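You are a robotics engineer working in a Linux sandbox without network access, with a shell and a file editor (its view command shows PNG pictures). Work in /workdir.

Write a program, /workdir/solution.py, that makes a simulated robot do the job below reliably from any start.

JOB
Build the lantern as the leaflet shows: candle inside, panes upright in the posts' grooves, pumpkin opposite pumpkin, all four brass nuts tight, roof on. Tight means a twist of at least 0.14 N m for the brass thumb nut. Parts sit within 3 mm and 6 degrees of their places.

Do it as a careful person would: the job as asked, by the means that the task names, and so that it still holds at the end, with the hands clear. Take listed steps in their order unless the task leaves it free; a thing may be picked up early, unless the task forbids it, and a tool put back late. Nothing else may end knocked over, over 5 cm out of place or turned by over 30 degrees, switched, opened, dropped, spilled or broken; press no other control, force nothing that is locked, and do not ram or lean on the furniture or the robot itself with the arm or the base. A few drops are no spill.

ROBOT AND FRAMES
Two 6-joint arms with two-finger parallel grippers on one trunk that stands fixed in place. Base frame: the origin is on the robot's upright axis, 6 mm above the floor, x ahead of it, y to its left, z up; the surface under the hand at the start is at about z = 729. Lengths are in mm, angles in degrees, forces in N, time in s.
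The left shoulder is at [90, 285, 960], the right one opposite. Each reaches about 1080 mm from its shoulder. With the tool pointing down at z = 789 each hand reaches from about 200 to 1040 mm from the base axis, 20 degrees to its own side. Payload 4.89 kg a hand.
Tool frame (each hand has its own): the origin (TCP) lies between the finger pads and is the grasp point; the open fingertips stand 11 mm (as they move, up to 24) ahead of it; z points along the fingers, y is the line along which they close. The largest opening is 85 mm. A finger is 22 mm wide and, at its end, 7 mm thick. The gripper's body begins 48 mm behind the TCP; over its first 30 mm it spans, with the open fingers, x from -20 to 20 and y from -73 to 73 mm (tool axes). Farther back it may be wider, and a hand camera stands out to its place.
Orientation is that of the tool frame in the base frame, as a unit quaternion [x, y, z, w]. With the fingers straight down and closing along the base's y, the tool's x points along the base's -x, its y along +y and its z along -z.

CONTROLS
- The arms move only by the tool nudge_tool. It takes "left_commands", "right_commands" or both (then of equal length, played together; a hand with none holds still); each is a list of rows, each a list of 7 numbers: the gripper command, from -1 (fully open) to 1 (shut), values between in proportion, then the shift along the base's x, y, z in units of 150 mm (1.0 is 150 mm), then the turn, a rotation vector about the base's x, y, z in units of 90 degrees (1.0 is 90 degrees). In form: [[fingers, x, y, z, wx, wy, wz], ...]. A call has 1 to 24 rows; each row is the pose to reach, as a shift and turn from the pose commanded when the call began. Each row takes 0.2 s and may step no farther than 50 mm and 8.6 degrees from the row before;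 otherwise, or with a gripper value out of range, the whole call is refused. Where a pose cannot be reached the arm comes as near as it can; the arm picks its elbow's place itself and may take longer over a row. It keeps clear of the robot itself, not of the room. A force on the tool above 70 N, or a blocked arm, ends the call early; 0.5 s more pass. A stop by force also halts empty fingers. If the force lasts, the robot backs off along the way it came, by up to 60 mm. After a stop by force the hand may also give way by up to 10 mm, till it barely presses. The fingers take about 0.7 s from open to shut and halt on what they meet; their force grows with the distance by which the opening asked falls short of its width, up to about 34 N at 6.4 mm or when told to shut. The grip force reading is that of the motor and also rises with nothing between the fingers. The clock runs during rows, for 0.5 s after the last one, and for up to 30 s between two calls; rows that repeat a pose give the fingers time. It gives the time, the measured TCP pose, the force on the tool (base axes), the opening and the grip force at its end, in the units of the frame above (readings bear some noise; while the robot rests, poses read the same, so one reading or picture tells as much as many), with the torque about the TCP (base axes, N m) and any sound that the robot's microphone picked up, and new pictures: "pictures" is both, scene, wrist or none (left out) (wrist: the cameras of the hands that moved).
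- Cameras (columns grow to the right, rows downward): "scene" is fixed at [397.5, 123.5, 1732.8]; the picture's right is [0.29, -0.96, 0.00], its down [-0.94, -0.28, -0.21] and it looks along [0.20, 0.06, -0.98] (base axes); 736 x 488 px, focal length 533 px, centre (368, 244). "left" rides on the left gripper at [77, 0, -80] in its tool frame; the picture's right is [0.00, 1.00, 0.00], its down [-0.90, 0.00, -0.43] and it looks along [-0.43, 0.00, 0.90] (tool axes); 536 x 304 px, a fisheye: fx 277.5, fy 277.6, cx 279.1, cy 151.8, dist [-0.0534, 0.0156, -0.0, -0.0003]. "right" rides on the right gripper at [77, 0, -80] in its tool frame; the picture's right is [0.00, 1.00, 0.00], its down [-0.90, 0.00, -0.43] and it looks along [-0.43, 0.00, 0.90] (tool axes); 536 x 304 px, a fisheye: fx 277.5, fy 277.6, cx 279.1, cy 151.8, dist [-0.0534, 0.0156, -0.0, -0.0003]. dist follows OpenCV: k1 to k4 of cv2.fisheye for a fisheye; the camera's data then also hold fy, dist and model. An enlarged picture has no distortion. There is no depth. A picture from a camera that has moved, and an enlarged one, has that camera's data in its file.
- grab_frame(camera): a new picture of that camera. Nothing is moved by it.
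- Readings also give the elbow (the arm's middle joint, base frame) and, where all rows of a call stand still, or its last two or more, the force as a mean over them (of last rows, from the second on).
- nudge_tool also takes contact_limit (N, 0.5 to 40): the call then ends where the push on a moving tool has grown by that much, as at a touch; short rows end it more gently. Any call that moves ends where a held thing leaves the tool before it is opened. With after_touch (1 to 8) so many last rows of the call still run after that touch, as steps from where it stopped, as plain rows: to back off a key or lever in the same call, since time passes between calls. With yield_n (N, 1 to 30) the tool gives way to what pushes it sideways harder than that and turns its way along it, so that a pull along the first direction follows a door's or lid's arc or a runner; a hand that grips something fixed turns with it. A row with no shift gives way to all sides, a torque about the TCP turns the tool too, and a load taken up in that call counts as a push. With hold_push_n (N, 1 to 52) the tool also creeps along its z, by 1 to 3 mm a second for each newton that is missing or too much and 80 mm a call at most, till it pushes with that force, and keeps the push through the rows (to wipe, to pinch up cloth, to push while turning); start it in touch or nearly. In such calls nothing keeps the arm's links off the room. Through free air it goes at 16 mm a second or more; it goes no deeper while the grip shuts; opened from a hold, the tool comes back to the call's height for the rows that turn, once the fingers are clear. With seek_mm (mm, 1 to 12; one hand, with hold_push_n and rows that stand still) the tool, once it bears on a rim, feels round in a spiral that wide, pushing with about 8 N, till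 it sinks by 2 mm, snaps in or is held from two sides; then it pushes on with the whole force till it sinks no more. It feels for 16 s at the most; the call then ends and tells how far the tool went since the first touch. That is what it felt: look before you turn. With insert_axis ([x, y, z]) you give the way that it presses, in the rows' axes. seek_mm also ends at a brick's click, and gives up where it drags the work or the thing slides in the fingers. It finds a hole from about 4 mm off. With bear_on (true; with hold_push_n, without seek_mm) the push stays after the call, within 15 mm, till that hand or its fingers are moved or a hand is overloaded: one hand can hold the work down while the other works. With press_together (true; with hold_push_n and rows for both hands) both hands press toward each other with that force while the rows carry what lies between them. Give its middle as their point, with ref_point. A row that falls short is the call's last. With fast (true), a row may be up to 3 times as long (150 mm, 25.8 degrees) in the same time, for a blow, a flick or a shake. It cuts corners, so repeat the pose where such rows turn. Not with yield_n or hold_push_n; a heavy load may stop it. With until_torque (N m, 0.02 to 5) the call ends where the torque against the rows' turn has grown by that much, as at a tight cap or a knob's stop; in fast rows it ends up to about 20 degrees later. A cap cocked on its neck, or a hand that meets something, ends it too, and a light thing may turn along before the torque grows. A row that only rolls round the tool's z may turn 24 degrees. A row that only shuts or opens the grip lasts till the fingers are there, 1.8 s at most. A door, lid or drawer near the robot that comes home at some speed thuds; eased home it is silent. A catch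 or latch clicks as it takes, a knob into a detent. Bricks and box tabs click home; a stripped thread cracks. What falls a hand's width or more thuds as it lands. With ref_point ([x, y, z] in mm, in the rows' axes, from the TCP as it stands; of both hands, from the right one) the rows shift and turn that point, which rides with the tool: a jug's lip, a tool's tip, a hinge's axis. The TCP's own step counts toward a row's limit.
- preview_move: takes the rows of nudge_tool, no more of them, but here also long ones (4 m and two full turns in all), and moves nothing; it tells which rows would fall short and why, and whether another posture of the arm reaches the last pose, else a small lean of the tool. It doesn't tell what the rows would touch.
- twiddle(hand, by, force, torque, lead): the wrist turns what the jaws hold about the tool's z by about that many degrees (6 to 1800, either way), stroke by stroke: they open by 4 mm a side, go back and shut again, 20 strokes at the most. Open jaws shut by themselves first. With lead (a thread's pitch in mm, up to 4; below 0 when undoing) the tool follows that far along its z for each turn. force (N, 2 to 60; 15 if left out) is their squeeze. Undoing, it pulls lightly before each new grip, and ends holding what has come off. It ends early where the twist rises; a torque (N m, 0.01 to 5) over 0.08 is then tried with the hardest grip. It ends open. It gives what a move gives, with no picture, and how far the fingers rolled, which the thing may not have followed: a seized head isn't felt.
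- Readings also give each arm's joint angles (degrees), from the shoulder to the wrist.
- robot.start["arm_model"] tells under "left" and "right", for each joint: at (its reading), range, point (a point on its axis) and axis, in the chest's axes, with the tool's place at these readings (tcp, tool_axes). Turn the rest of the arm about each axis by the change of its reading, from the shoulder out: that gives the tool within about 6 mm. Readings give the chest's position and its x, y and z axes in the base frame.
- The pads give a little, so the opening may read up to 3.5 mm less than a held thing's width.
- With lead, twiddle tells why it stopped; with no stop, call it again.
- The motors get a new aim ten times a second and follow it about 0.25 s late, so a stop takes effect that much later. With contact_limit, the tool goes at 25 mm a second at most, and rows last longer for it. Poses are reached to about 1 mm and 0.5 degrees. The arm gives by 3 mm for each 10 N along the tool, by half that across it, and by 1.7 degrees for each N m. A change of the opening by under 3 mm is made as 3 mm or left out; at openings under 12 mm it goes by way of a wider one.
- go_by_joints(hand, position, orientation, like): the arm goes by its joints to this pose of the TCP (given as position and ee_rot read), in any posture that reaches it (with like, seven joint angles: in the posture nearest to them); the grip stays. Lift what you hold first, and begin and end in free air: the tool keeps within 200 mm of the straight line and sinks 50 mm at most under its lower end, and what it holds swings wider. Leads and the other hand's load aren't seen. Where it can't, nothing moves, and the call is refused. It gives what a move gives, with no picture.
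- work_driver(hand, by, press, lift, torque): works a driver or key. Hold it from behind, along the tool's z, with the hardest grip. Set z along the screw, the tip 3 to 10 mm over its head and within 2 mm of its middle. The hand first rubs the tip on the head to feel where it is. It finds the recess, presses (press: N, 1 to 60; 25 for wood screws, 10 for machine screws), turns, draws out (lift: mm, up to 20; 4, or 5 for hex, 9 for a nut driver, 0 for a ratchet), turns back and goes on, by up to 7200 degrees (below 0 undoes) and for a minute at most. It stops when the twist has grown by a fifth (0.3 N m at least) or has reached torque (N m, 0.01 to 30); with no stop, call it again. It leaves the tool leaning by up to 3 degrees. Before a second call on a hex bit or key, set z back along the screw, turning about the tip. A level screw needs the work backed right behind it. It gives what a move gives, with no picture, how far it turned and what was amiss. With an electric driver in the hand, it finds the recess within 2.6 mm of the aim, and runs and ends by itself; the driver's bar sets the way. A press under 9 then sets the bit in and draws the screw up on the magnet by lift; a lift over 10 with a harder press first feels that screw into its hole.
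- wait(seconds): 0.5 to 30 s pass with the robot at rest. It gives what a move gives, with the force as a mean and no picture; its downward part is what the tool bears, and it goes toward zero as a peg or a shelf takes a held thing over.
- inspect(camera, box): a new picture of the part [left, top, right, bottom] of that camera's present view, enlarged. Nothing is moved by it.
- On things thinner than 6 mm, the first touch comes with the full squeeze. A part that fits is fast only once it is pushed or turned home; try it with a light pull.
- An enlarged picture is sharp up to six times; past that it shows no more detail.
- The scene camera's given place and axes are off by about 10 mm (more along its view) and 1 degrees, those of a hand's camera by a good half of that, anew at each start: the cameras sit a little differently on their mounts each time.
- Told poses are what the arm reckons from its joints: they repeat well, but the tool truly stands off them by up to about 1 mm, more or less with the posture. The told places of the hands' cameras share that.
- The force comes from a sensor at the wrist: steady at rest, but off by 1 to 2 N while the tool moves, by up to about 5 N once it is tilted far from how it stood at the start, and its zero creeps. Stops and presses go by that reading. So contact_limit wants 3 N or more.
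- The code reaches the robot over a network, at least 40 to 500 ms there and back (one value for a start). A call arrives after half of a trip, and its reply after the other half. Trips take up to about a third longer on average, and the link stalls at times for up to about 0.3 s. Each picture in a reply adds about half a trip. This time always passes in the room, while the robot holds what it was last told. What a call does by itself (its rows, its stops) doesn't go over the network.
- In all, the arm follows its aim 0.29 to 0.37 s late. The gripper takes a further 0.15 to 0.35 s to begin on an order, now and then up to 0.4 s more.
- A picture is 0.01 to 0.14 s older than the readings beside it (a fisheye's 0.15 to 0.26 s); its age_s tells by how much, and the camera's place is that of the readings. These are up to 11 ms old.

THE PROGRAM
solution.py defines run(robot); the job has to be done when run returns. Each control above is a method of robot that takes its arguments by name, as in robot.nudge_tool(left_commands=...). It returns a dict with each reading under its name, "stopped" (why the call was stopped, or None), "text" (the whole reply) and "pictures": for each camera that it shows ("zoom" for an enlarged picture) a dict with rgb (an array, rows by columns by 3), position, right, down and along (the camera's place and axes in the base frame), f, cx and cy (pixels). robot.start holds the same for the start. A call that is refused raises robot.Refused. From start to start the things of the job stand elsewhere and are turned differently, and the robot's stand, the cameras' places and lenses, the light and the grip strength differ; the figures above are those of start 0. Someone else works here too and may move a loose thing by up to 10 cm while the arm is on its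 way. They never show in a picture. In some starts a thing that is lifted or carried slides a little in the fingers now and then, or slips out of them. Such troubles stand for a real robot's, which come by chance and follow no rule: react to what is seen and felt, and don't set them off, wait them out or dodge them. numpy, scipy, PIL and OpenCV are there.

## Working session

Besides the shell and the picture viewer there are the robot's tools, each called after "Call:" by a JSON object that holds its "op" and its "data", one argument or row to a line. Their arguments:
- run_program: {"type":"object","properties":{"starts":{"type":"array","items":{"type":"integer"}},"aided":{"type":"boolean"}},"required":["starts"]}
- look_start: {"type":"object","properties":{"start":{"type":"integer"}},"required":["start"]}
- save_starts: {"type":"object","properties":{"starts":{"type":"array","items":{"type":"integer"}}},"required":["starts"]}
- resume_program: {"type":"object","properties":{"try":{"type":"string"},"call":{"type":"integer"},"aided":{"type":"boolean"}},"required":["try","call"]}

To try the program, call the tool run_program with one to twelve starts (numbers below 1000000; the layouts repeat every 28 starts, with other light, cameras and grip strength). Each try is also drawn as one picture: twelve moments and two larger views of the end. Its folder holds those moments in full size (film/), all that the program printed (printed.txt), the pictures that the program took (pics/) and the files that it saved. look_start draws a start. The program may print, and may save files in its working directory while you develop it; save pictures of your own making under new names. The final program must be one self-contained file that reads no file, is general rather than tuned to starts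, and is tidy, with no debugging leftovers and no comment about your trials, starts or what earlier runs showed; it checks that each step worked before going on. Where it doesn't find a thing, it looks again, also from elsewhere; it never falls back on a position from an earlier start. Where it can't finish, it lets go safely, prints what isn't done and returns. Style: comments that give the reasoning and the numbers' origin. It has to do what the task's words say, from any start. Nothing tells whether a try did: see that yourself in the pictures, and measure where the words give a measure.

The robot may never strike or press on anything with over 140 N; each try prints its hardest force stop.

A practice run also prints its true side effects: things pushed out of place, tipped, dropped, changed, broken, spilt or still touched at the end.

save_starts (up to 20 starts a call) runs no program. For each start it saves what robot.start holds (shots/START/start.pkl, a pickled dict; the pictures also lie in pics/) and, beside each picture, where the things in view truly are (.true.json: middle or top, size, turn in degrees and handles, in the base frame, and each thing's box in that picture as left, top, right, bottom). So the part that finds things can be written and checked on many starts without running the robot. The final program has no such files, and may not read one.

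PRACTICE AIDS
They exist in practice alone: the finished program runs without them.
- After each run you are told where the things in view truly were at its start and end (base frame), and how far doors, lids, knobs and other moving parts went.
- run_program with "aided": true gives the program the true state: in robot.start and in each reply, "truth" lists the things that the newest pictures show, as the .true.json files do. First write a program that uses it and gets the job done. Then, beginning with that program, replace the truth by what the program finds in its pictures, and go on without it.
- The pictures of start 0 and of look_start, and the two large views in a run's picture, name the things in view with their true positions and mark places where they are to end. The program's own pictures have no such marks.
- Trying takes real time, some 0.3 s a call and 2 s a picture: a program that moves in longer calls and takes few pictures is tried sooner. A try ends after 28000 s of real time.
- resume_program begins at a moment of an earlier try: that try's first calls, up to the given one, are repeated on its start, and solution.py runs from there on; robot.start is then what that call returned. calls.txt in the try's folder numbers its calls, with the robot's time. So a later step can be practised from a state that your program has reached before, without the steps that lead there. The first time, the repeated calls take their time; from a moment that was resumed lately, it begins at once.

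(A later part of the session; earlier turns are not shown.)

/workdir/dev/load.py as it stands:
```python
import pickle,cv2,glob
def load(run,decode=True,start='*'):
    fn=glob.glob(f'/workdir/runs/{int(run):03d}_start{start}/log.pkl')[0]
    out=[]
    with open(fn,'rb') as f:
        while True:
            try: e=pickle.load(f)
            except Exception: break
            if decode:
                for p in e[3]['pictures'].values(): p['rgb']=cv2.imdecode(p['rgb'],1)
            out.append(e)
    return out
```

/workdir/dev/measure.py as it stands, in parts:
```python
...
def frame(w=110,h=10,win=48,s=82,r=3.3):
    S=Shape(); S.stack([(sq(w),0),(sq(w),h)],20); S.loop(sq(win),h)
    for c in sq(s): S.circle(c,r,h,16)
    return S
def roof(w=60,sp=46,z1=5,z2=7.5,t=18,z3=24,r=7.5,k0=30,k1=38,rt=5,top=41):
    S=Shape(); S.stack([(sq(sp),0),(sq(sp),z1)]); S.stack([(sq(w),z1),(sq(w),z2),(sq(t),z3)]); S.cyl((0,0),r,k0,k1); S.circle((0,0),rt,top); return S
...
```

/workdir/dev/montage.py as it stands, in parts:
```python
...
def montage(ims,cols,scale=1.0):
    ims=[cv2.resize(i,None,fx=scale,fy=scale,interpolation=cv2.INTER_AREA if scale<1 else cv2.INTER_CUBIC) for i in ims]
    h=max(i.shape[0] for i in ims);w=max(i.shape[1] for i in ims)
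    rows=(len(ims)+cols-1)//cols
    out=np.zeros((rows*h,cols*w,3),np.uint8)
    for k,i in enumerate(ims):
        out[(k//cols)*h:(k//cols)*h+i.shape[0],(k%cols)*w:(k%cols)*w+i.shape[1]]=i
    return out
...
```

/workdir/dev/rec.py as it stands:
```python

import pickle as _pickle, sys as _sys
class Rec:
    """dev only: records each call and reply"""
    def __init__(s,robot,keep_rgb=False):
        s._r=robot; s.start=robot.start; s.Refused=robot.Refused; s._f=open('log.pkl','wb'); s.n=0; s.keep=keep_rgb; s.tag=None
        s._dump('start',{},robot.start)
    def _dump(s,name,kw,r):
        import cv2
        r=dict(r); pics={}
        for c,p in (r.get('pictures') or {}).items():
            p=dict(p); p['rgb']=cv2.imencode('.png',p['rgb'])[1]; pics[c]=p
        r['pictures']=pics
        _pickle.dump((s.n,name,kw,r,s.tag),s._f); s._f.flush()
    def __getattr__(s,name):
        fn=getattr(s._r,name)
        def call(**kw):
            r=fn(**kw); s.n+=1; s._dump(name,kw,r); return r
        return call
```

View /workdir/tmp/m1.png

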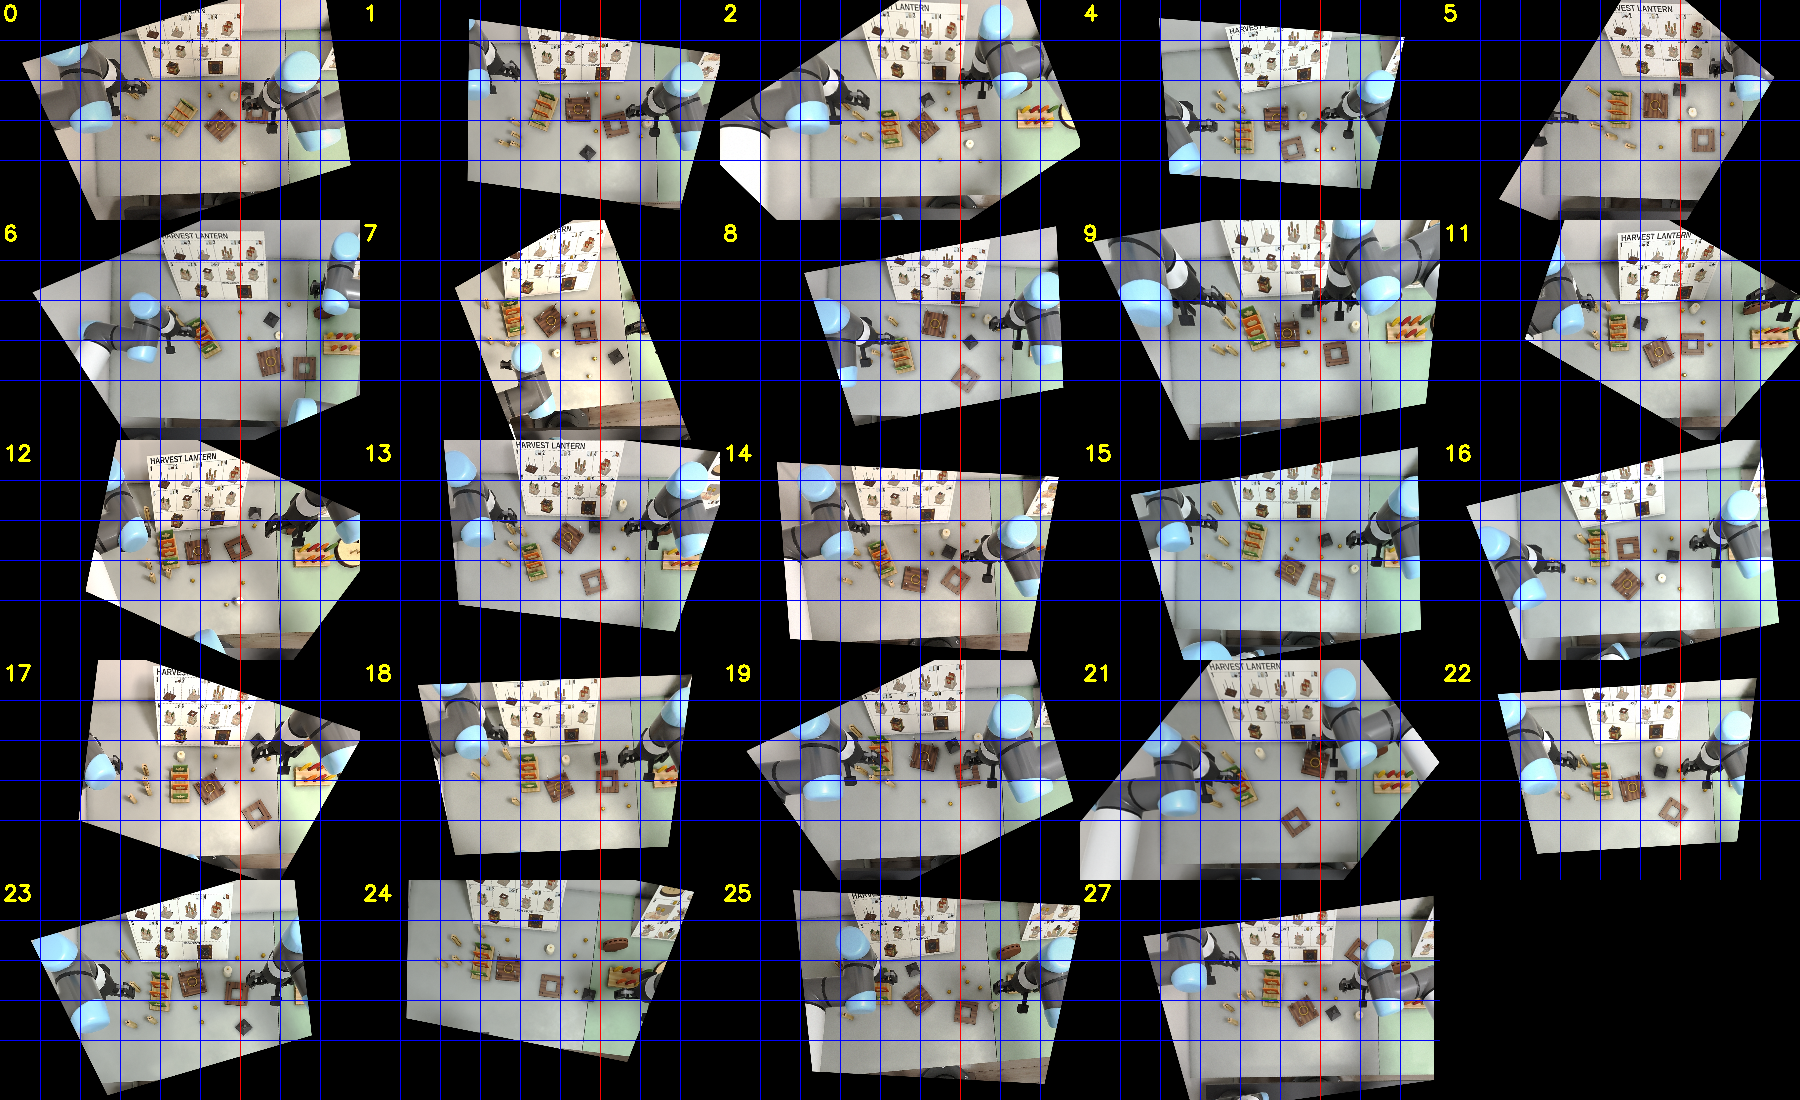

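```bash
cd /workdir && cat > tmp/a.py <<'E'
import sys; sys.path.insert(0,'/workdir/dev')
from measure import *
import json,pickle
for run,st in((5,22),(6,22),(6,2)):
    L=load(run,False,st); o=[]
    for e in L:
        if e[1]=='nudge_tool': s=e[3]
        if e[1]=='inspect' and e[2]['camera']=='left':
            p=e[3]['pictures']['zoom']; C=np.c_[p['right'],p['down'],p['along']]; R=Rotation.from_quat(s['left_ee_rot'])
            o.append(np.r_[C.T@(s['left_position']-p['position']),(R.inv()*Rotation.from_matrix(C)).as_euler('zyx',degrees=True)])
    print(np.mean(o,0),np.std(o,0))
# colours
from collections import defaultdict
col=defaultdict(list)
for s in range(28):
    st=pickle.load(open(f'shots/{s}/start.pkl','rb'))
    for c in('left','right'):
        p=st['pictures'][c]; rgb=p['rgb'].astype(float); tab=np.median(rgb[20:190,120:420].reshape(-1,3),0); col['table'].append(tab)
print(np.percentile(col['table'],[0,10,50,90,100],axis=0))
cv2.imwrite('tmp/m1.png',montage([cv2.imread(f'shots/{s}/pics/000_{c}.png') for s,c in zip(range(0,28,2),['left','right']*7)][:12],3))
E
python3 tmp/a.py
```

```text
[  0.13   35.358 105.371  89.996 -25.498   0.032] [0.132 0.172 0.132 0.044 0.077 0.081]
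[  0.056  35.458 105.446  89.992 -25.473   0.022] [0.154 0.181 0.141 0.045 0.054 0.053]
[  0.061  35.452 105.388  89.974 -25.474   0.022] [0.166 0.169 0.11  0.035 0.041 0.045]
[[134.  134.  130. ]
 [145.5 146.5 136.5]
 [168.  168.5 157.5]
 [192.5 193.  183. ]
 [216.  212.  199. ]]
```

View /workdir/tmp/m1.png

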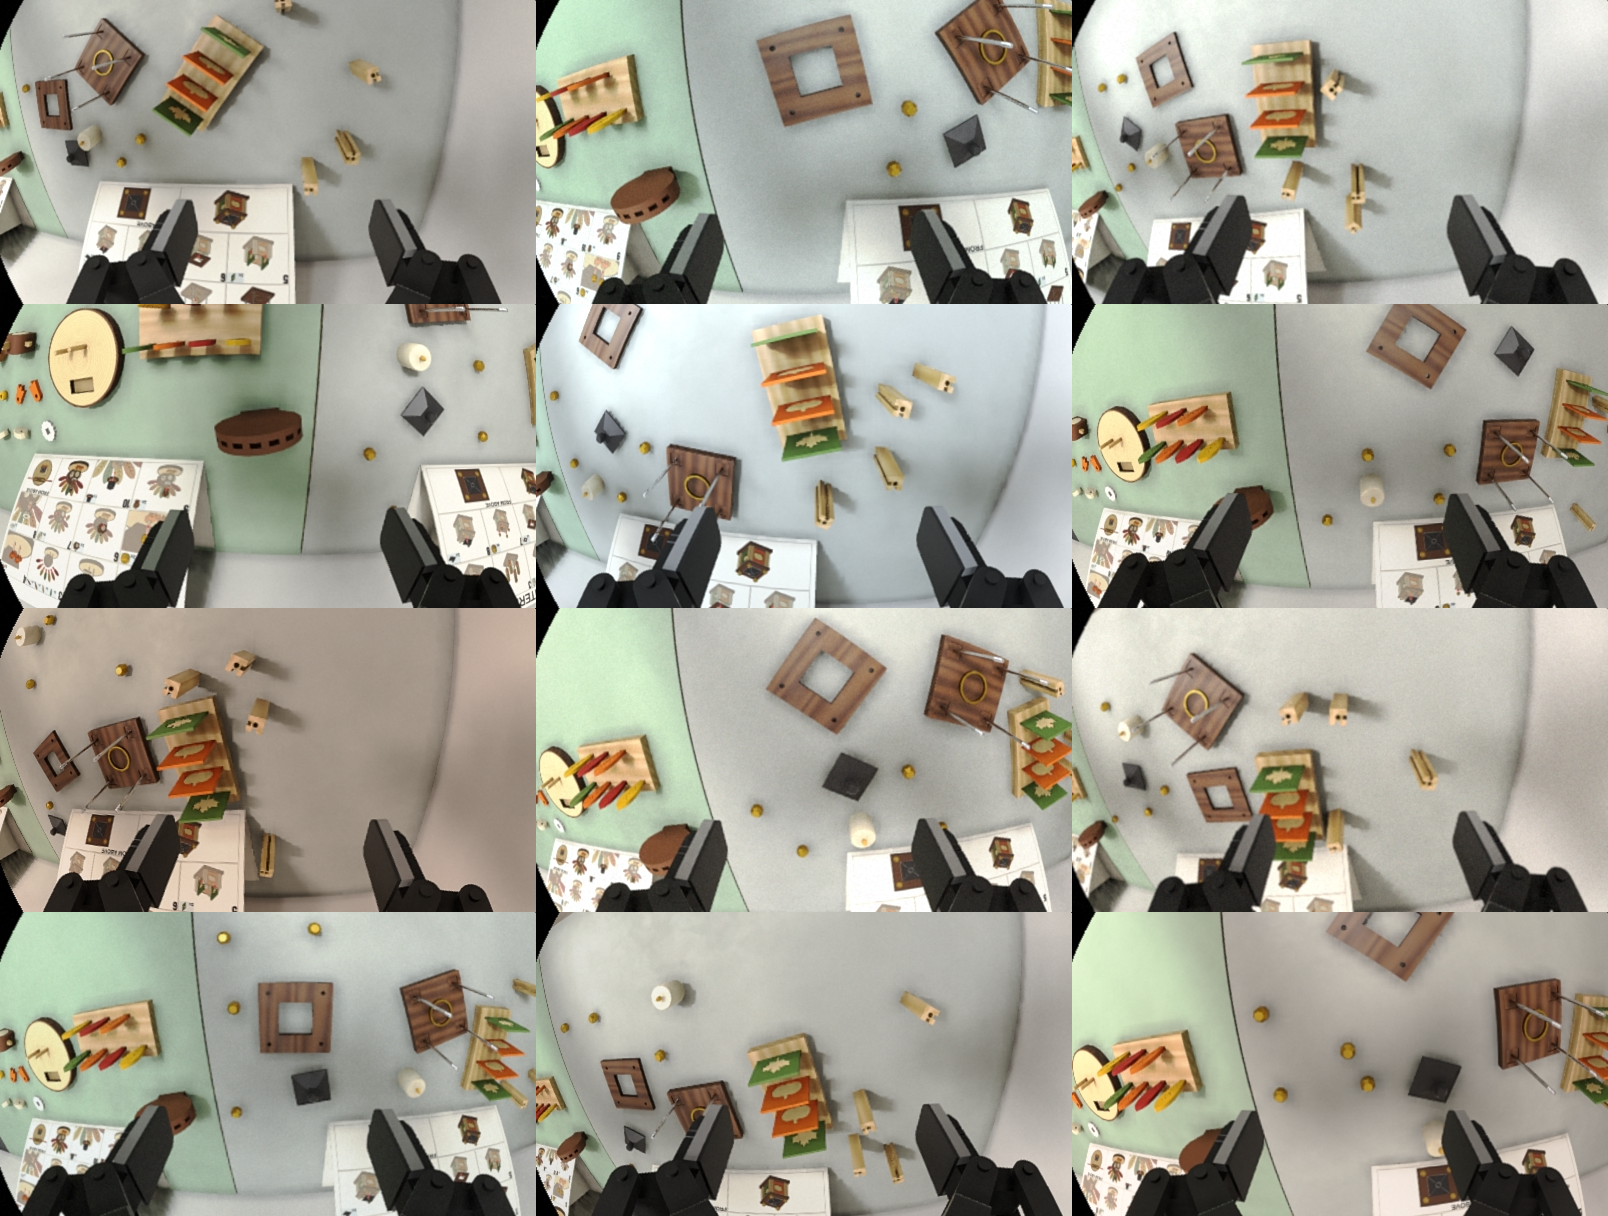

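```bash
cd /workdir && cat > src/00_head.py <<'E'
"""Builds the harvest lantern in the leaflet's order: candle, posts, pumpkin panes,
leaf panes, frame, nuts, roof.

Parts are found by colour in a sweep of wide pictures and then measured by fitting
their edges to enlarged ones. The fits have about 0.7 mm of play a side, so the
hand's camera is first calibrated on the lantern's base, and both the lantern and
the part in the fingers are measured anew before each part goes in. Lengths are in
mm, angles in degrees; poses are 4 x 4 matrices in the base frame.
"""
import itertools

import cv2
import numpy as np
from scipy import ndimage
from scipy.spatial import ConvexHull
from scipy.spatial.transform import Rotation


class Setback(Exception):
    """A step did not work; its text tells what was seen or felt."""


E
cat > src/10_geometry.py <<'E'
# ---------------------------------------------------------------- poses

inv = np.linalg.inv
norm = np.linalg.norm
UP = np.array([0.0, 0.0, 1.0])


def twist(motion):
    """The pose for a shift (first three numbers) and a rotation vector (last three)."""
    result = np.eye(4)
    result[:3, :3] = Rotation.from_rotvec(motion[3:], degrees=True).as_matrix()
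    result[:3, 3] = motion[:3]
    return result


def untwist(place):
    return np.r_[place[:3, 3], Rotation.from_matrix(place[:3, :3]).as_rotvec(degrees=True)]


def pose(x=0.0, y=0.0, z=0.0, yaw=0.0):
    return twist([x, y, z, 0, 0, yaw])


def turn(x=0.0, y=0.0, z=0.0):
    return twist([0, 0, 0, x, y, z])


def raised(place, height):
    return pose(z=height) @ place


def apply(place, points):
    return np.asarray(points) @ place[:3, :3].T + place[:3, 3]


def yaw_of(place):
    return np.degrees(np.arctan2(place[1, 0], place[0, 0]))


def tilt_of(place):
    return np.degrees(np.arccos(np.clip(place[2, 2], -1, 1)))


def wrap(angle, period=360.0):
    return (angle + period / 2) % period - period / 2


# ---------------------------------------------------------------- shapes

def rectangle(width, depth=None, middle=(0, 0)):
    half = np.array([width, width if depth is None else depth]) / 2
    return half * [[1, 1], [-1, 1], [-1, -1], [1, -1]] + middle


def polygon(radius, corners, middle=(0, 0)):
    angles = np.arange(corners) * 2 * np.pi / corners
    return radius * np.c_[np.cos(angles), np.sin(angles)] + middle


def at_height(outline, z):
    return np.c_[outline, np.full(len(outline), float(z))]


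class Solid:
    """A convex body; it hides edges from a camera and stands in the hand's way."""

    def __init__(self, corners):
        hull = ConvexHull(corners)
        self.corners = hull.points[hull.vertices]
        self.triangles = hull.points[hull.simplices]
        self.planes = np.unique(hull.equations.round(5), axis=0)

    def heights(self, points):
        return points @ self.planes[:, :3].T + self.planes[:, 3]

    def distance(self, points):
        return self.heights(points).max(axis=-1)

    def hides(self, points, eye):
        # The body is shrunk by 0.1 mm, so that it does not hide its own near edges.
        start, end = self.heights(points) + 0.1, self.heights(eye) + 0.1
        crossing = start / np.where(start == end, 1e-9, start - end)
        enters = np.where(start > 0, np.where(end > 0, 2.0, crossing), 0.0).max(axis=1)
        leaves = np.where((start <= 0) & (end > 0), crossing, 1.0).min(axis=1)
        return enters < leaves

    def skin(self, spacing):
        """Points all over the surface, about that far apart."""
        points = []
        for triangle in self.triangles:
            n = int(norm(triangle - np.roll(triangle, 1, axis=0), axis=1).max() / spacing) + 1
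            shares = [(i, j, n - i - j) for i in range(n + 1) for j in range(n + 1 - i)]
            points.append(np.array(shares) @ triangle / n)
        points = np.vstack(points)
        _, keep = np.unique((points / spacing).round(), axis=0, return_index=True)
        return np.vstack([self.corners, points[keep]])


class Shape:
    """A part's bodies and visible edges. Its origin is the middle of its foot.

    period is the least turn about its upright axis that leaves it looking the same
    (0 for a round part), spacing the distance between the points of an edge.
    """

    def __init__(self, name, colour=None, period=360, spacing=4.0):
        self.name, self.colour, self.period, self.spacing = name, colour, period, spacing
        self.solids, self.cylinders = [], []
        self.points, self.tangents = np.zeros((0, 3)), np.zeros((0, 3))

    def add_edge(self, points, tangents):
        self.points = np.vstack([self.points, points])
        self.tangents = np.vstack([self.tangents, tangents])

    def line(self, start, end):
        length = norm(end - start)
        count = max(1, round(length / self.spacing))
        shares = 0.08 + 0.84 * (np.arange(count)[:, None] + 0.5) / count  # corners blur
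        self.add_edge(start + shares * (end - start), np.tile((end - start) / length, (count, 1)))

    def loop(self, outline, z):
        corners = at_height(outline, z)
        for start, end in zip(corners, np.roll(corners, -1, axis=0)):
            self.line(start, end)

    def circle(self, radius, z, middle=(0, 0)):
        spokes = polygon(1.0, max(12, round(2 * np.pi * radius / self.spacing)))
        self.add_edge(at_height(radius * spokes + middle, z), at_height(spokes[:, ::-1] * [-1, 1], 0))

    def body(self, *levels):
        self.solids.append(Solid(np.vstack([at_height(*level) for level in levels])))

    def faceted(self, *levels, solid=True):
        """A body with flat faces between outlines, each given as (outline, height)."""
        for level in levels:
            self.loop(*level)
        for lower, upper in zip(levels, levels[1:]):
            for start, end in zip(at_height(*lower), at_height(*upper)):
                self.line(start, end)
        if solid:
            self.body(*levels)

    def cylinder(self, radius, foot, top, middle=(0, 0)):
        self.cylinders.append((np.array(middle, float), radius, foot, top))
        self.body((polygon(radius, 16, middle), foot), (polygon(radius, 16, middle), top))

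    def edges(self, eye):
        """Edge points and their directions; a cylinder's outline depends on the eye."""
        points, tangents = [self.points], [self.tangents]
        for middle, radius, foot, top in self.cylinders:
            toward = eye[:2] - middle
            if norm(toward) < 1.5 * radius:
                continue
            heights = np.linspace(foot, top, max(4, round((top - foot) / self.spacing)) + 2)[1:-1]
            for side in (-1, 1):
                angle = np.arctan2(toward[1], toward[0]) + side * np.arccos(radius / norm(toward))
                limb = middle + radius * np.array([np.cos(angle), np.sin(angle)])
                points.append(np.c_[np.tile(limb, (len(heights), 1)), heights])
                tangents.append(np.tile(UP, (len(heights), 1)))
        return np.vstack(points), np.vstack(tangents)

    @functools.cached_property
    def corners(self):
        return np.vstack([solid.corners for solid in self.solids])

    @functools.cached_property
    def skin(self):
        return np.vstack([solid.skin(5.0) for solid in self.solids])

    @functools.cached_property
    def middle(self):
        return UP * self.corners[:, 2].max() / 2


# The kit's sizes, triangulated from enlarged pictures of its parts.
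RODS = rectangle(80.0)
DECK = 18.0          # top of the base's board
RING_TOP = 24.0      # rim of the candle's ring
ROD_TOP = 124.0
SOCKET_FLOOR = 15.0  # the posts stand in square sockets, 21.6 wide
POST_HEIGHT = 89.5
PANE_WIDTH, PANE_THICKNESS, PANE_HEIGHT = 68.5, 4.0, 86.0
FRAME_WIDTH, FRAME_WINDOW, FRAME_HEIGHT = 110.0, 51.0, 10.0
POST_TOP = SOCKET_FLOOR + POST_HEIGHT
FRAME_TOP = POST_TOP + FRAME_HEIGHT
SPIGOT = 6.0         # the roof's plug, which goes into the frame's window
RACK_FLOOR, RACK_TOP = 6.0, 21.5
RACK_SLOTS = (-66.0, -22.0, 22.0, 66.0)


def base_shape():
    shape = Shape("base", "walnut", 90, 5.0)
    shape.faceted((rectangle(115.8), 2.0), (rectangle(115.8), DECK - 0.3))
    for rod in RODS:
        shape.loop(rectangle(21.7, middle=rod), DECK)
        shape.cylinder(2.35, DECK, ROD_TOP, rod)
    shape.circle(19.7, RING_TOP)
    shape.circle(23.0, RING_TOP)
    return shape


def candle_shape():
    shape = Shape("candle", "cream", 0, 2.5)
    shape.cylinder(19.0, 0.0, 43.0)
    shape.circle(19.0, 0.0)
    shape.circle(17.6, 45.0)
    shape.cylinder(3.9, 49.5, 52.0)  # the flame's belly
    shape.body((polygon(2.0, 8), 45.0), (polygon(3.8, 8), 51.0), (polygon(0.5, 8), 61.0))
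    return shape


def post_shape():
    """The grooves, 5.4 wide and 5 deep, open toward its x and y."""
    shape = Shape("post", "pine", 360, 1.6)
    outline = np.array([[10, -10], [10, -2.7], [5, -2.7], [5, 2.7], [10, 2.7], [10, 10],
                        [2.7, 10], [2.7, 5], [-2.7, 5], [-2.7, 10], [-10, 10], [-10, -10]])
    for z in (0.0, POST_HEIGHT):
        shape.loop(outline, z)
        shape.circle(3.2, z)
    shape.spacing = 8.0  # the long edges must not outvote the end, which shows the grooves
    for foot, top in zip(at_height(outline, 0.0), at_height(outline, POST_HEIGHT)):
        shape.line(foot, top)
    shape.body((outline, 0.0), (outline, POST_HEIGHT))
    return shape


def pane_shape(name, colour):
    shape = Shape(name, colour, 180, 2.0)
    outline = rectangle(PANE_WIDTH, PANE_THICKNESS)
    shape.faceted((outline, 0.0), (outline, PANE_HEIGHT))
    return shape


def rack_shape():
    shape = Shape("rack", "pine", 180, 5.0)
    shape.faceted((rectangle(90, 170), 0.0), (rectangle(90, 170), RACK_TOP))
    return shape


def frame_shape():
    shape = Shape("frame", "walnut", 90, 4.0)
    for width in (FRAME_WIDTH, FRAME_WINDOW):
        shape.faceted((rectangle(width), 0.0), (rectangle(width), FRAME_HEIGHT), solid=False)
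    bar = rectangle(FRAME_WIDTH, (FRAME_WIDTH - FRAME_WINDOW) / 2, (0, (FRAME_WIDTH + FRAME_WINDOW) / 4))
    for outline in (bar, -bar, bar[:, ::-1], -bar[:, ::-1]):
        shape.body((outline, 0.0), (outline, FRAME_HEIGHT))
    for rod in RODS:
        shape.circle(3.2, FRAME_HEIGHT, rod)
    return shape


def nut_shape():
    """Eight-sided, 18.5 across the flats, which face its x and y."""
    shape = Shape("nut", "brass", 45, 1.5)
    octagon = polygon(1.0, 16)[1::2]
    shape.faceted(*[(radius * octagon, z) for radius, z in ((7.5, 0), (10, 4), (10, 14), (6, 19))])
    shape.circle(2.6, 0.0)
    return shape


def roof_shape():
    shape = Shape("roof", "black", 90, 3.0)
    shape.faceted((rectangle(49.7), 0.0), (rectangle(49.7), SPIGOT))
    shape.faceted((rectangle(60), SPIGOT), (rectangle(60), 9.0), (rectangle(18), 22.0))
    shape.cylinder(8.5, 29.0, 38.0)
    shape.circle(6.0, 41.0)
    shape.body((polygon(5.0, 8), 22.0), (polygon(5.9, 8), 41.0))
    return shape


BASE, CANDLE, POST, RACK = base_shape(), candle_shape(), post_shape(), rack_shape()
PUMPKIN, LEAF = pane_shape("pumpkin pane", "orange"), pane_shape("leaf pane", "green")
FRAME, NUT, ROOF = frame_shape(), nut_shape(), roof_shape()
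PANES = (PUMPKIN, LEAF)


def fingertip(opening):
    """How far the tips stand ahead of the TCP: 11 open, 24 shut, on links of 57 mm."""
    return np.sqrt(57.15 ** 2 - (opening / 2 - 5.5) ** 2) - 32.5


@functools.lru_cache(maxsize=None)
def gripper_shape(opening):
    """The hand in its tool frame, as measured in pictures from the other hand."""
    shape = Shape("hand")
    tip, inner = fingertip(opening), opening / 2

    def slab(half_width, profile):
        shape.solids.append(Solid([(x, y, z) for x in (-half_width, half_width) for y, z in profile]))

    for side in (-1, 1):
        slab(11, rectangle(7.5, 37.5, (side * (inner + 3.75), tip - 18.75)))  # pad
        slab(8, rectangle(6, 32, (side * (inner + 10.5), tip - 22)))          # its back
        linkage = [(inner, tip - 37), (inner + 14, tip - 34), (inner + 31, tip - 43),
                   (max(inner + 31, 64), -70), (62, -90), (6, -72)]
        slab(18, np.array(linkage) * [side, 1])
    shape.body((rectangle(40, 50), -48), (rectangle(40, 80), -75), (rectangle(40, 80), -92))
    shape.body((polygon(40, 12), -90), (polygon(40, 12), -200))
    shape.body((rectangle(40, 36, (79, 0)), -76), (rectangle(66, 36, (66, 0)), -115))   # camera
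    shape.body((rectangle(26, 40, (-42, 0)), -76), (rectangle(26, 40, (-42, 0)), -115))  # its plug
    return shape


class Thing:
    """A shape at a place."""

    def __init__(self, shape, place):
        self.shape, self.place = shape, place

    @property
    def middle(self):
        return apply(self.place, self.shape.middle)

    @property
    def corners(self):
        return apply(self.place, self.shape.corners)

    @property
    def skin(self):
        return apply(self.place, self.shape.skin)

    def distance(self, points):
        local = apply(inv(self.place), points)
        return np.min([solid.distance(local) for solid in self.shape.solids], axis=0)

    def hides(self, points, eye):
        to_local = inv(self.place)
        points, eye = apply(to_local, points), apply(to_local, eye)
        hidden = np.zeros(len(points), bool)
        for solid in self.shape.solids:
            if solid.distance(eye) > 15:  # nearer than that is only the camera's own housing
                hidden |= solid.hides(points, eye)
        return hidden


E
sed -i 's/^import itertools/import functools\nimport itertools/' src/00_head.py
cat > src/20_view.py <<'E'
# ---------------------------------------------------------------- pictures

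def fisheye_pixels(lens, local):
    """OpenCV's fisheye model, for points in the camera's frame."""
    off_axis = np.maximum(np.hypot(local[..., 0], local[..., 1]), 1e-9)
    angle = np.minimum(np.arctan2(off_axis, local[..., 2]), 1.6)
    bent = angle * (1 + sum(k * angle ** (2 * i + 2) for i, k in enumerate(lens["dist"])))
    return local[..., :2] * (bent / off_axis)[..., None] * [lens["f"], lens["fy"]] + [lens["cx"], lens["cy"]]


def told_camera(picture):
    place = np.eye(4)
    place[:3, :3] = Rotation.from_matrix(np.c_[picture["right"], picture["down"], picture["along"]]).as_matrix()
    place[:3, 3] = picture["position"]
    return place


def sample(image, pixels):
    pixels = np.asarray(pixels, np.float32)
    return cv2.remap(image, pixels[..., 0], pixels[..., 1], cv2.INTER_LINEAR, borderMode=cv2.BORDER_REPLICATE)


class View:
    """One picture of a hand's camera, wide or enlarged."""

    def __init__(self, picture, hand):
        self.picture, self.hand = picture, hand
        self.told = told_camera(picture)
        self.opening = round(hand.width)

    @property
    def camera(self):
        return self.told @ self.hand.mount_error

    @property
    def tool(self):
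        return self.told @ inv(self.hand.mount)

    @property
    def gripper(self):
        return Thing(gripper_shape(self.opening), self.tool)

    def pixels(self, points, camera=None):
        local = apply(inv(self.camera if camera is None else camera), points)
        if "dist" in self.picture:
            return fisheye_pixels(self.picture, local)
        centre = [self.picture["cx"], self.picture["cy"]]
        return local[..., :2] / np.maximum(local[..., 2:], 1.0) * self.picture["f"] + centre

    def inside(self, pixels, margin=4):
        rows, columns = self.picture["rgb"].shape[:2]
        return np.all((pixels >= margin) & (pixels < [columns - margin, rows - margin]), axis=-1)

    def scale(self, point):
        """Pixels per mm at that point."""
        return self.picture["f"] / norm(point - self.camera[:3, 3])


E
cat > src/30_arm.py <<'E'
# ---------------------------------------------------------------- arms

FINGERS_DOWN = turn(y=180)
WIDE_OPEN = 85.0
ROW_MM, ROW_DEGREES, MAX_ROWS = 45.0, 7.4, 24  # a call then turns by less than half a turn


def tool_pose(position, yaw, lean=(0, 0, 0)):
    """Fingers down, turned by yaw (0: camera toward the robot), then leant over."""
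    return twist([*position, *lean]) @ pose(yaw=yaw) @ FINGERS_DOWN


class Hand:
    """One arm with its gripper and camera."""

    # Link lengths as robot.start["arm_model"] gives them: upper arm, forearm, sideways
    # offset of the wrist, first to second wrist joint, wrist to TCP.
    UPPER, FORE, OFFSET, WRIST, TOOL = 425.0, 392.0, 134.0, 100.0, 242.0

    def __init__(self, robot, side):
        self.robot, self.side = robot, side
        self.reading = start = robot.start
        first_joint = np.array(start["arm_model"][side]["point"][0])
        self.shoulder = start["chest position"] + first_joint @ np.array(start["chest axes"])
        self.home = self.aim = self.tool
        self.opening = min(self.width, WIDE_OPEN)
        self.lens = start["pictures"][side]
        self.first_mount = inv(self.tool) @ told_camera(self.lens)
        self.mount_samples = [np.zeros(6)]
        self.mount = self.first_mount  # the camera in the tool frame, as told
        self.mount_error = np.eye(4)   # where it truly sits, seen from there
        self.calibrated = False
        self.load = None               # the thing in the fingers
        self.grip = None               # its place in the tool frame

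    # -- readings

    @property
    def tool(self):
        place = pose(*self.reading[self.side + "_position"])
        place[:3, :3] = Rotation.from_quat(self.reading[self.side + "_ee_rot"]).as_matrix()
        return place

    @property
    def width(self):
        return self.reading[self.side + "_width"]

    @property
    def force(self):
        return np.array(self.reading.get(self.side + "_mean force", self.reading[self.side + "_ft_force"]))

    @property
    def torque(self):
        return np.array(self.reading[self.side + "_ft_torque"])

    # -- reach

    def heading(self, wrist):
        """Direction of the arm's plane, which passes beside the wrist."""
        x, y = (wrist - self.shoulder)[:2]
        aside = np.arcsin(min(1.0, self.OFFSET / np.hypot(x, y)))
        return np.degrees(np.arctan2(y, x) + np.sign(self.shoulder[1]) * aside)

    def posture(self, place):
        """The three wrist joints' centres from the forearm out, and the roll joint's angle."""
        along = place[:3, 2]
        third = place[:3, 3] - self.TOOL * along
        across = pose(yaw=self.heading(third))[:3, 1]
        axis = np.cross(along, across)
        axis /= max(norm(axis), 1e-6)
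        second = third - self.WRIST * axis
        first = second + np.sign(self.shoulder[1]) * self.OFFSET * across
        roll = np.arctan2(np.cross(axis, place[:3, 0]) @ along, -axis @ place[:3, 0])
        return (first, second, third), np.degrees(roll)

    def reaches(self, place, spare=15.0):
        """The elbow must stay bent but not folded (164 degrees), the roll under its 175."""
        joints, roll = self.posture(place)
        return 170 < norm(joints[0] - self.shoulder) < self.UPPER + self.FORE - spare and abs(roll) < 165

    def coordinates(self, place):
        """Position, yaw and lean, with the yaw counted the way that the roll joint can go."""
        axis = np.cross(-UP, place[:3, 2])
        lean = axis / max(norm(axis), 1e-9) * np.degrees(np.arctan2(norm(axis), -place[2, 2]))
        yaw = yaw_of(turn(*-lean) @ place @ inv(FINGERS_DOWN))
        heading = self.heading(place[:3, 3] - self.TOOL * place[:3, 2])
        return np.r_[place[:3, 3], heading + wrap(yaw - heading), lean]

    # -- moving

    def path(self, start, end, step=ROW_MM, step_degrees=ROW_DEGREES):
        first, last = self.coordinates(start), self.coordinates(end)
        change = last - first
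        rows = max(1, int(np.ceil(max(norm(change[:3]) / step, norm(change[3:]) / step_degrees) - 1e-6)))
        stations = (first + change * row / rows for row in range(1, rows + 1))
        return [tool_pose(at[:3], at[3], at[4:]) for at in stations]

    def play(self, places, **options):
        """Runs through these poses, one a row. Gives the reason if it was stopped."""
        for first in range(0, len(places), MAX_ROWS):
            batch = places[first:first + MAX_ROWS]
            fingers = 1 - 2 * self.opening / WIDE_OPEN
            rows = [np.r_[fingers, (place[:3, 3] - self.aim[:3, 3]) / 150,
                          untwist(place @ inv(self.aim))[3:] / 90].tolist() for place in batch]
            self.reading = self.robot.nudge_tool(**{self.side + "_commands": rows}, **options)
            self.aim = batch[-1]
            off = untwist(inv(self.aim) @ self.tool)
            if self.reading["stopped"] or norm(off[:3]) > 8 or norm(off[3:]) > 4:
                self.aim = self.tool
                return self.reading["stopped"] or "the arm fell short"
        return None

    def go(self, *places, step=ROW_MM, rest=0):
        """Moves through free air; rest rows at the end let the arm come to a stand."""
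        rows = []
        for start, end in zip((self.aim, *places), places):
            rows += self.path(start, end, step)
        stopped = self.play(rows + rest * [places[-1]])
        if stopped:
            raise Setback(f"the {self.side} hand did not arrive: {stopped}")

    def set_fingers(self, opening):
        self.opening = opening
        self.play(3 * [self.aim])  # the gripper may begin up to 0.75 s late

    # -- looking

    def view(self, picture):
        # Both readings are rounded; their mean relation is good to a few hundredths.
        self.mount_samples.append(untwist(inv(self.tool @ self.first_mount) @ told_camera(picture)))
        self.mount = self.first_mount @ twist(np.median(self.mount_samples, axis=0))
        return View(picture, self)

    def wide_view(self):
        return self.view(self.robot.grab_frame(camera=self.side)["pictures"][self.side])

    def close_view(self, points, margin=8.0):
        """An enlarged picture of these points, with a margin in mm round them."""
        local = apply(inv(self.tool @ self.mount @ self.mount_error), points)
        pixels = fisheye_pixels(self.lens, local)
        extra = margin * self.lens["f"] / norm(local, axis=1).mean()
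        size = np.array(self.lens["rgb"].shape[1::-1])
        low = np.clip(pixels.min(axis=0) - extra, 0, size - 40)
        high = np.clip(pixels.max(axis=0) + extra, low + 40, size)
        box = [int(side) for side in (*low, *high)]
        return self.view(self.robot.inspect(camera=self.side, box=box)["pictures"]["zoom"])


E
cat > dev/build.sh <<'E'
#!/bin/bash
# usage: build.sh [extra files]  -> solution.py ; lib.py is the plain library
cd /workdir; cat src/*.py > dev/lib.py; cat src/*.py "$@" > solution.py; python3 -m py_compile solution.py
E
chmod +x dev/build.sh
cat > tmp/exp.py <<'E'
def run(robot):
    robot=Rec(robot)
    L,R=Hand(robot,'left'),Hand(robot,'right')
    R.go(tool_pose(R.shoulder+[380,20,130],0))
    robot.tag='sweep'
    ys=np.linspace(L.home[1,3],R.home[1,3]-60,4)
    for x in (430,590,750):
        for y in ys:
            p=np.array([x,y,1020.])
            while not L.reaches(tool_pose(p,0),30): p[:2]+=(L.shoulder-p)[:2]*.02
            L.go(tool_pose(p,0),rest=2); L.wide_view()
        ys=ys[::-1]
E
dev/build.sh dev/rec.py tmp/exp.py
```

```text
(no output)
```

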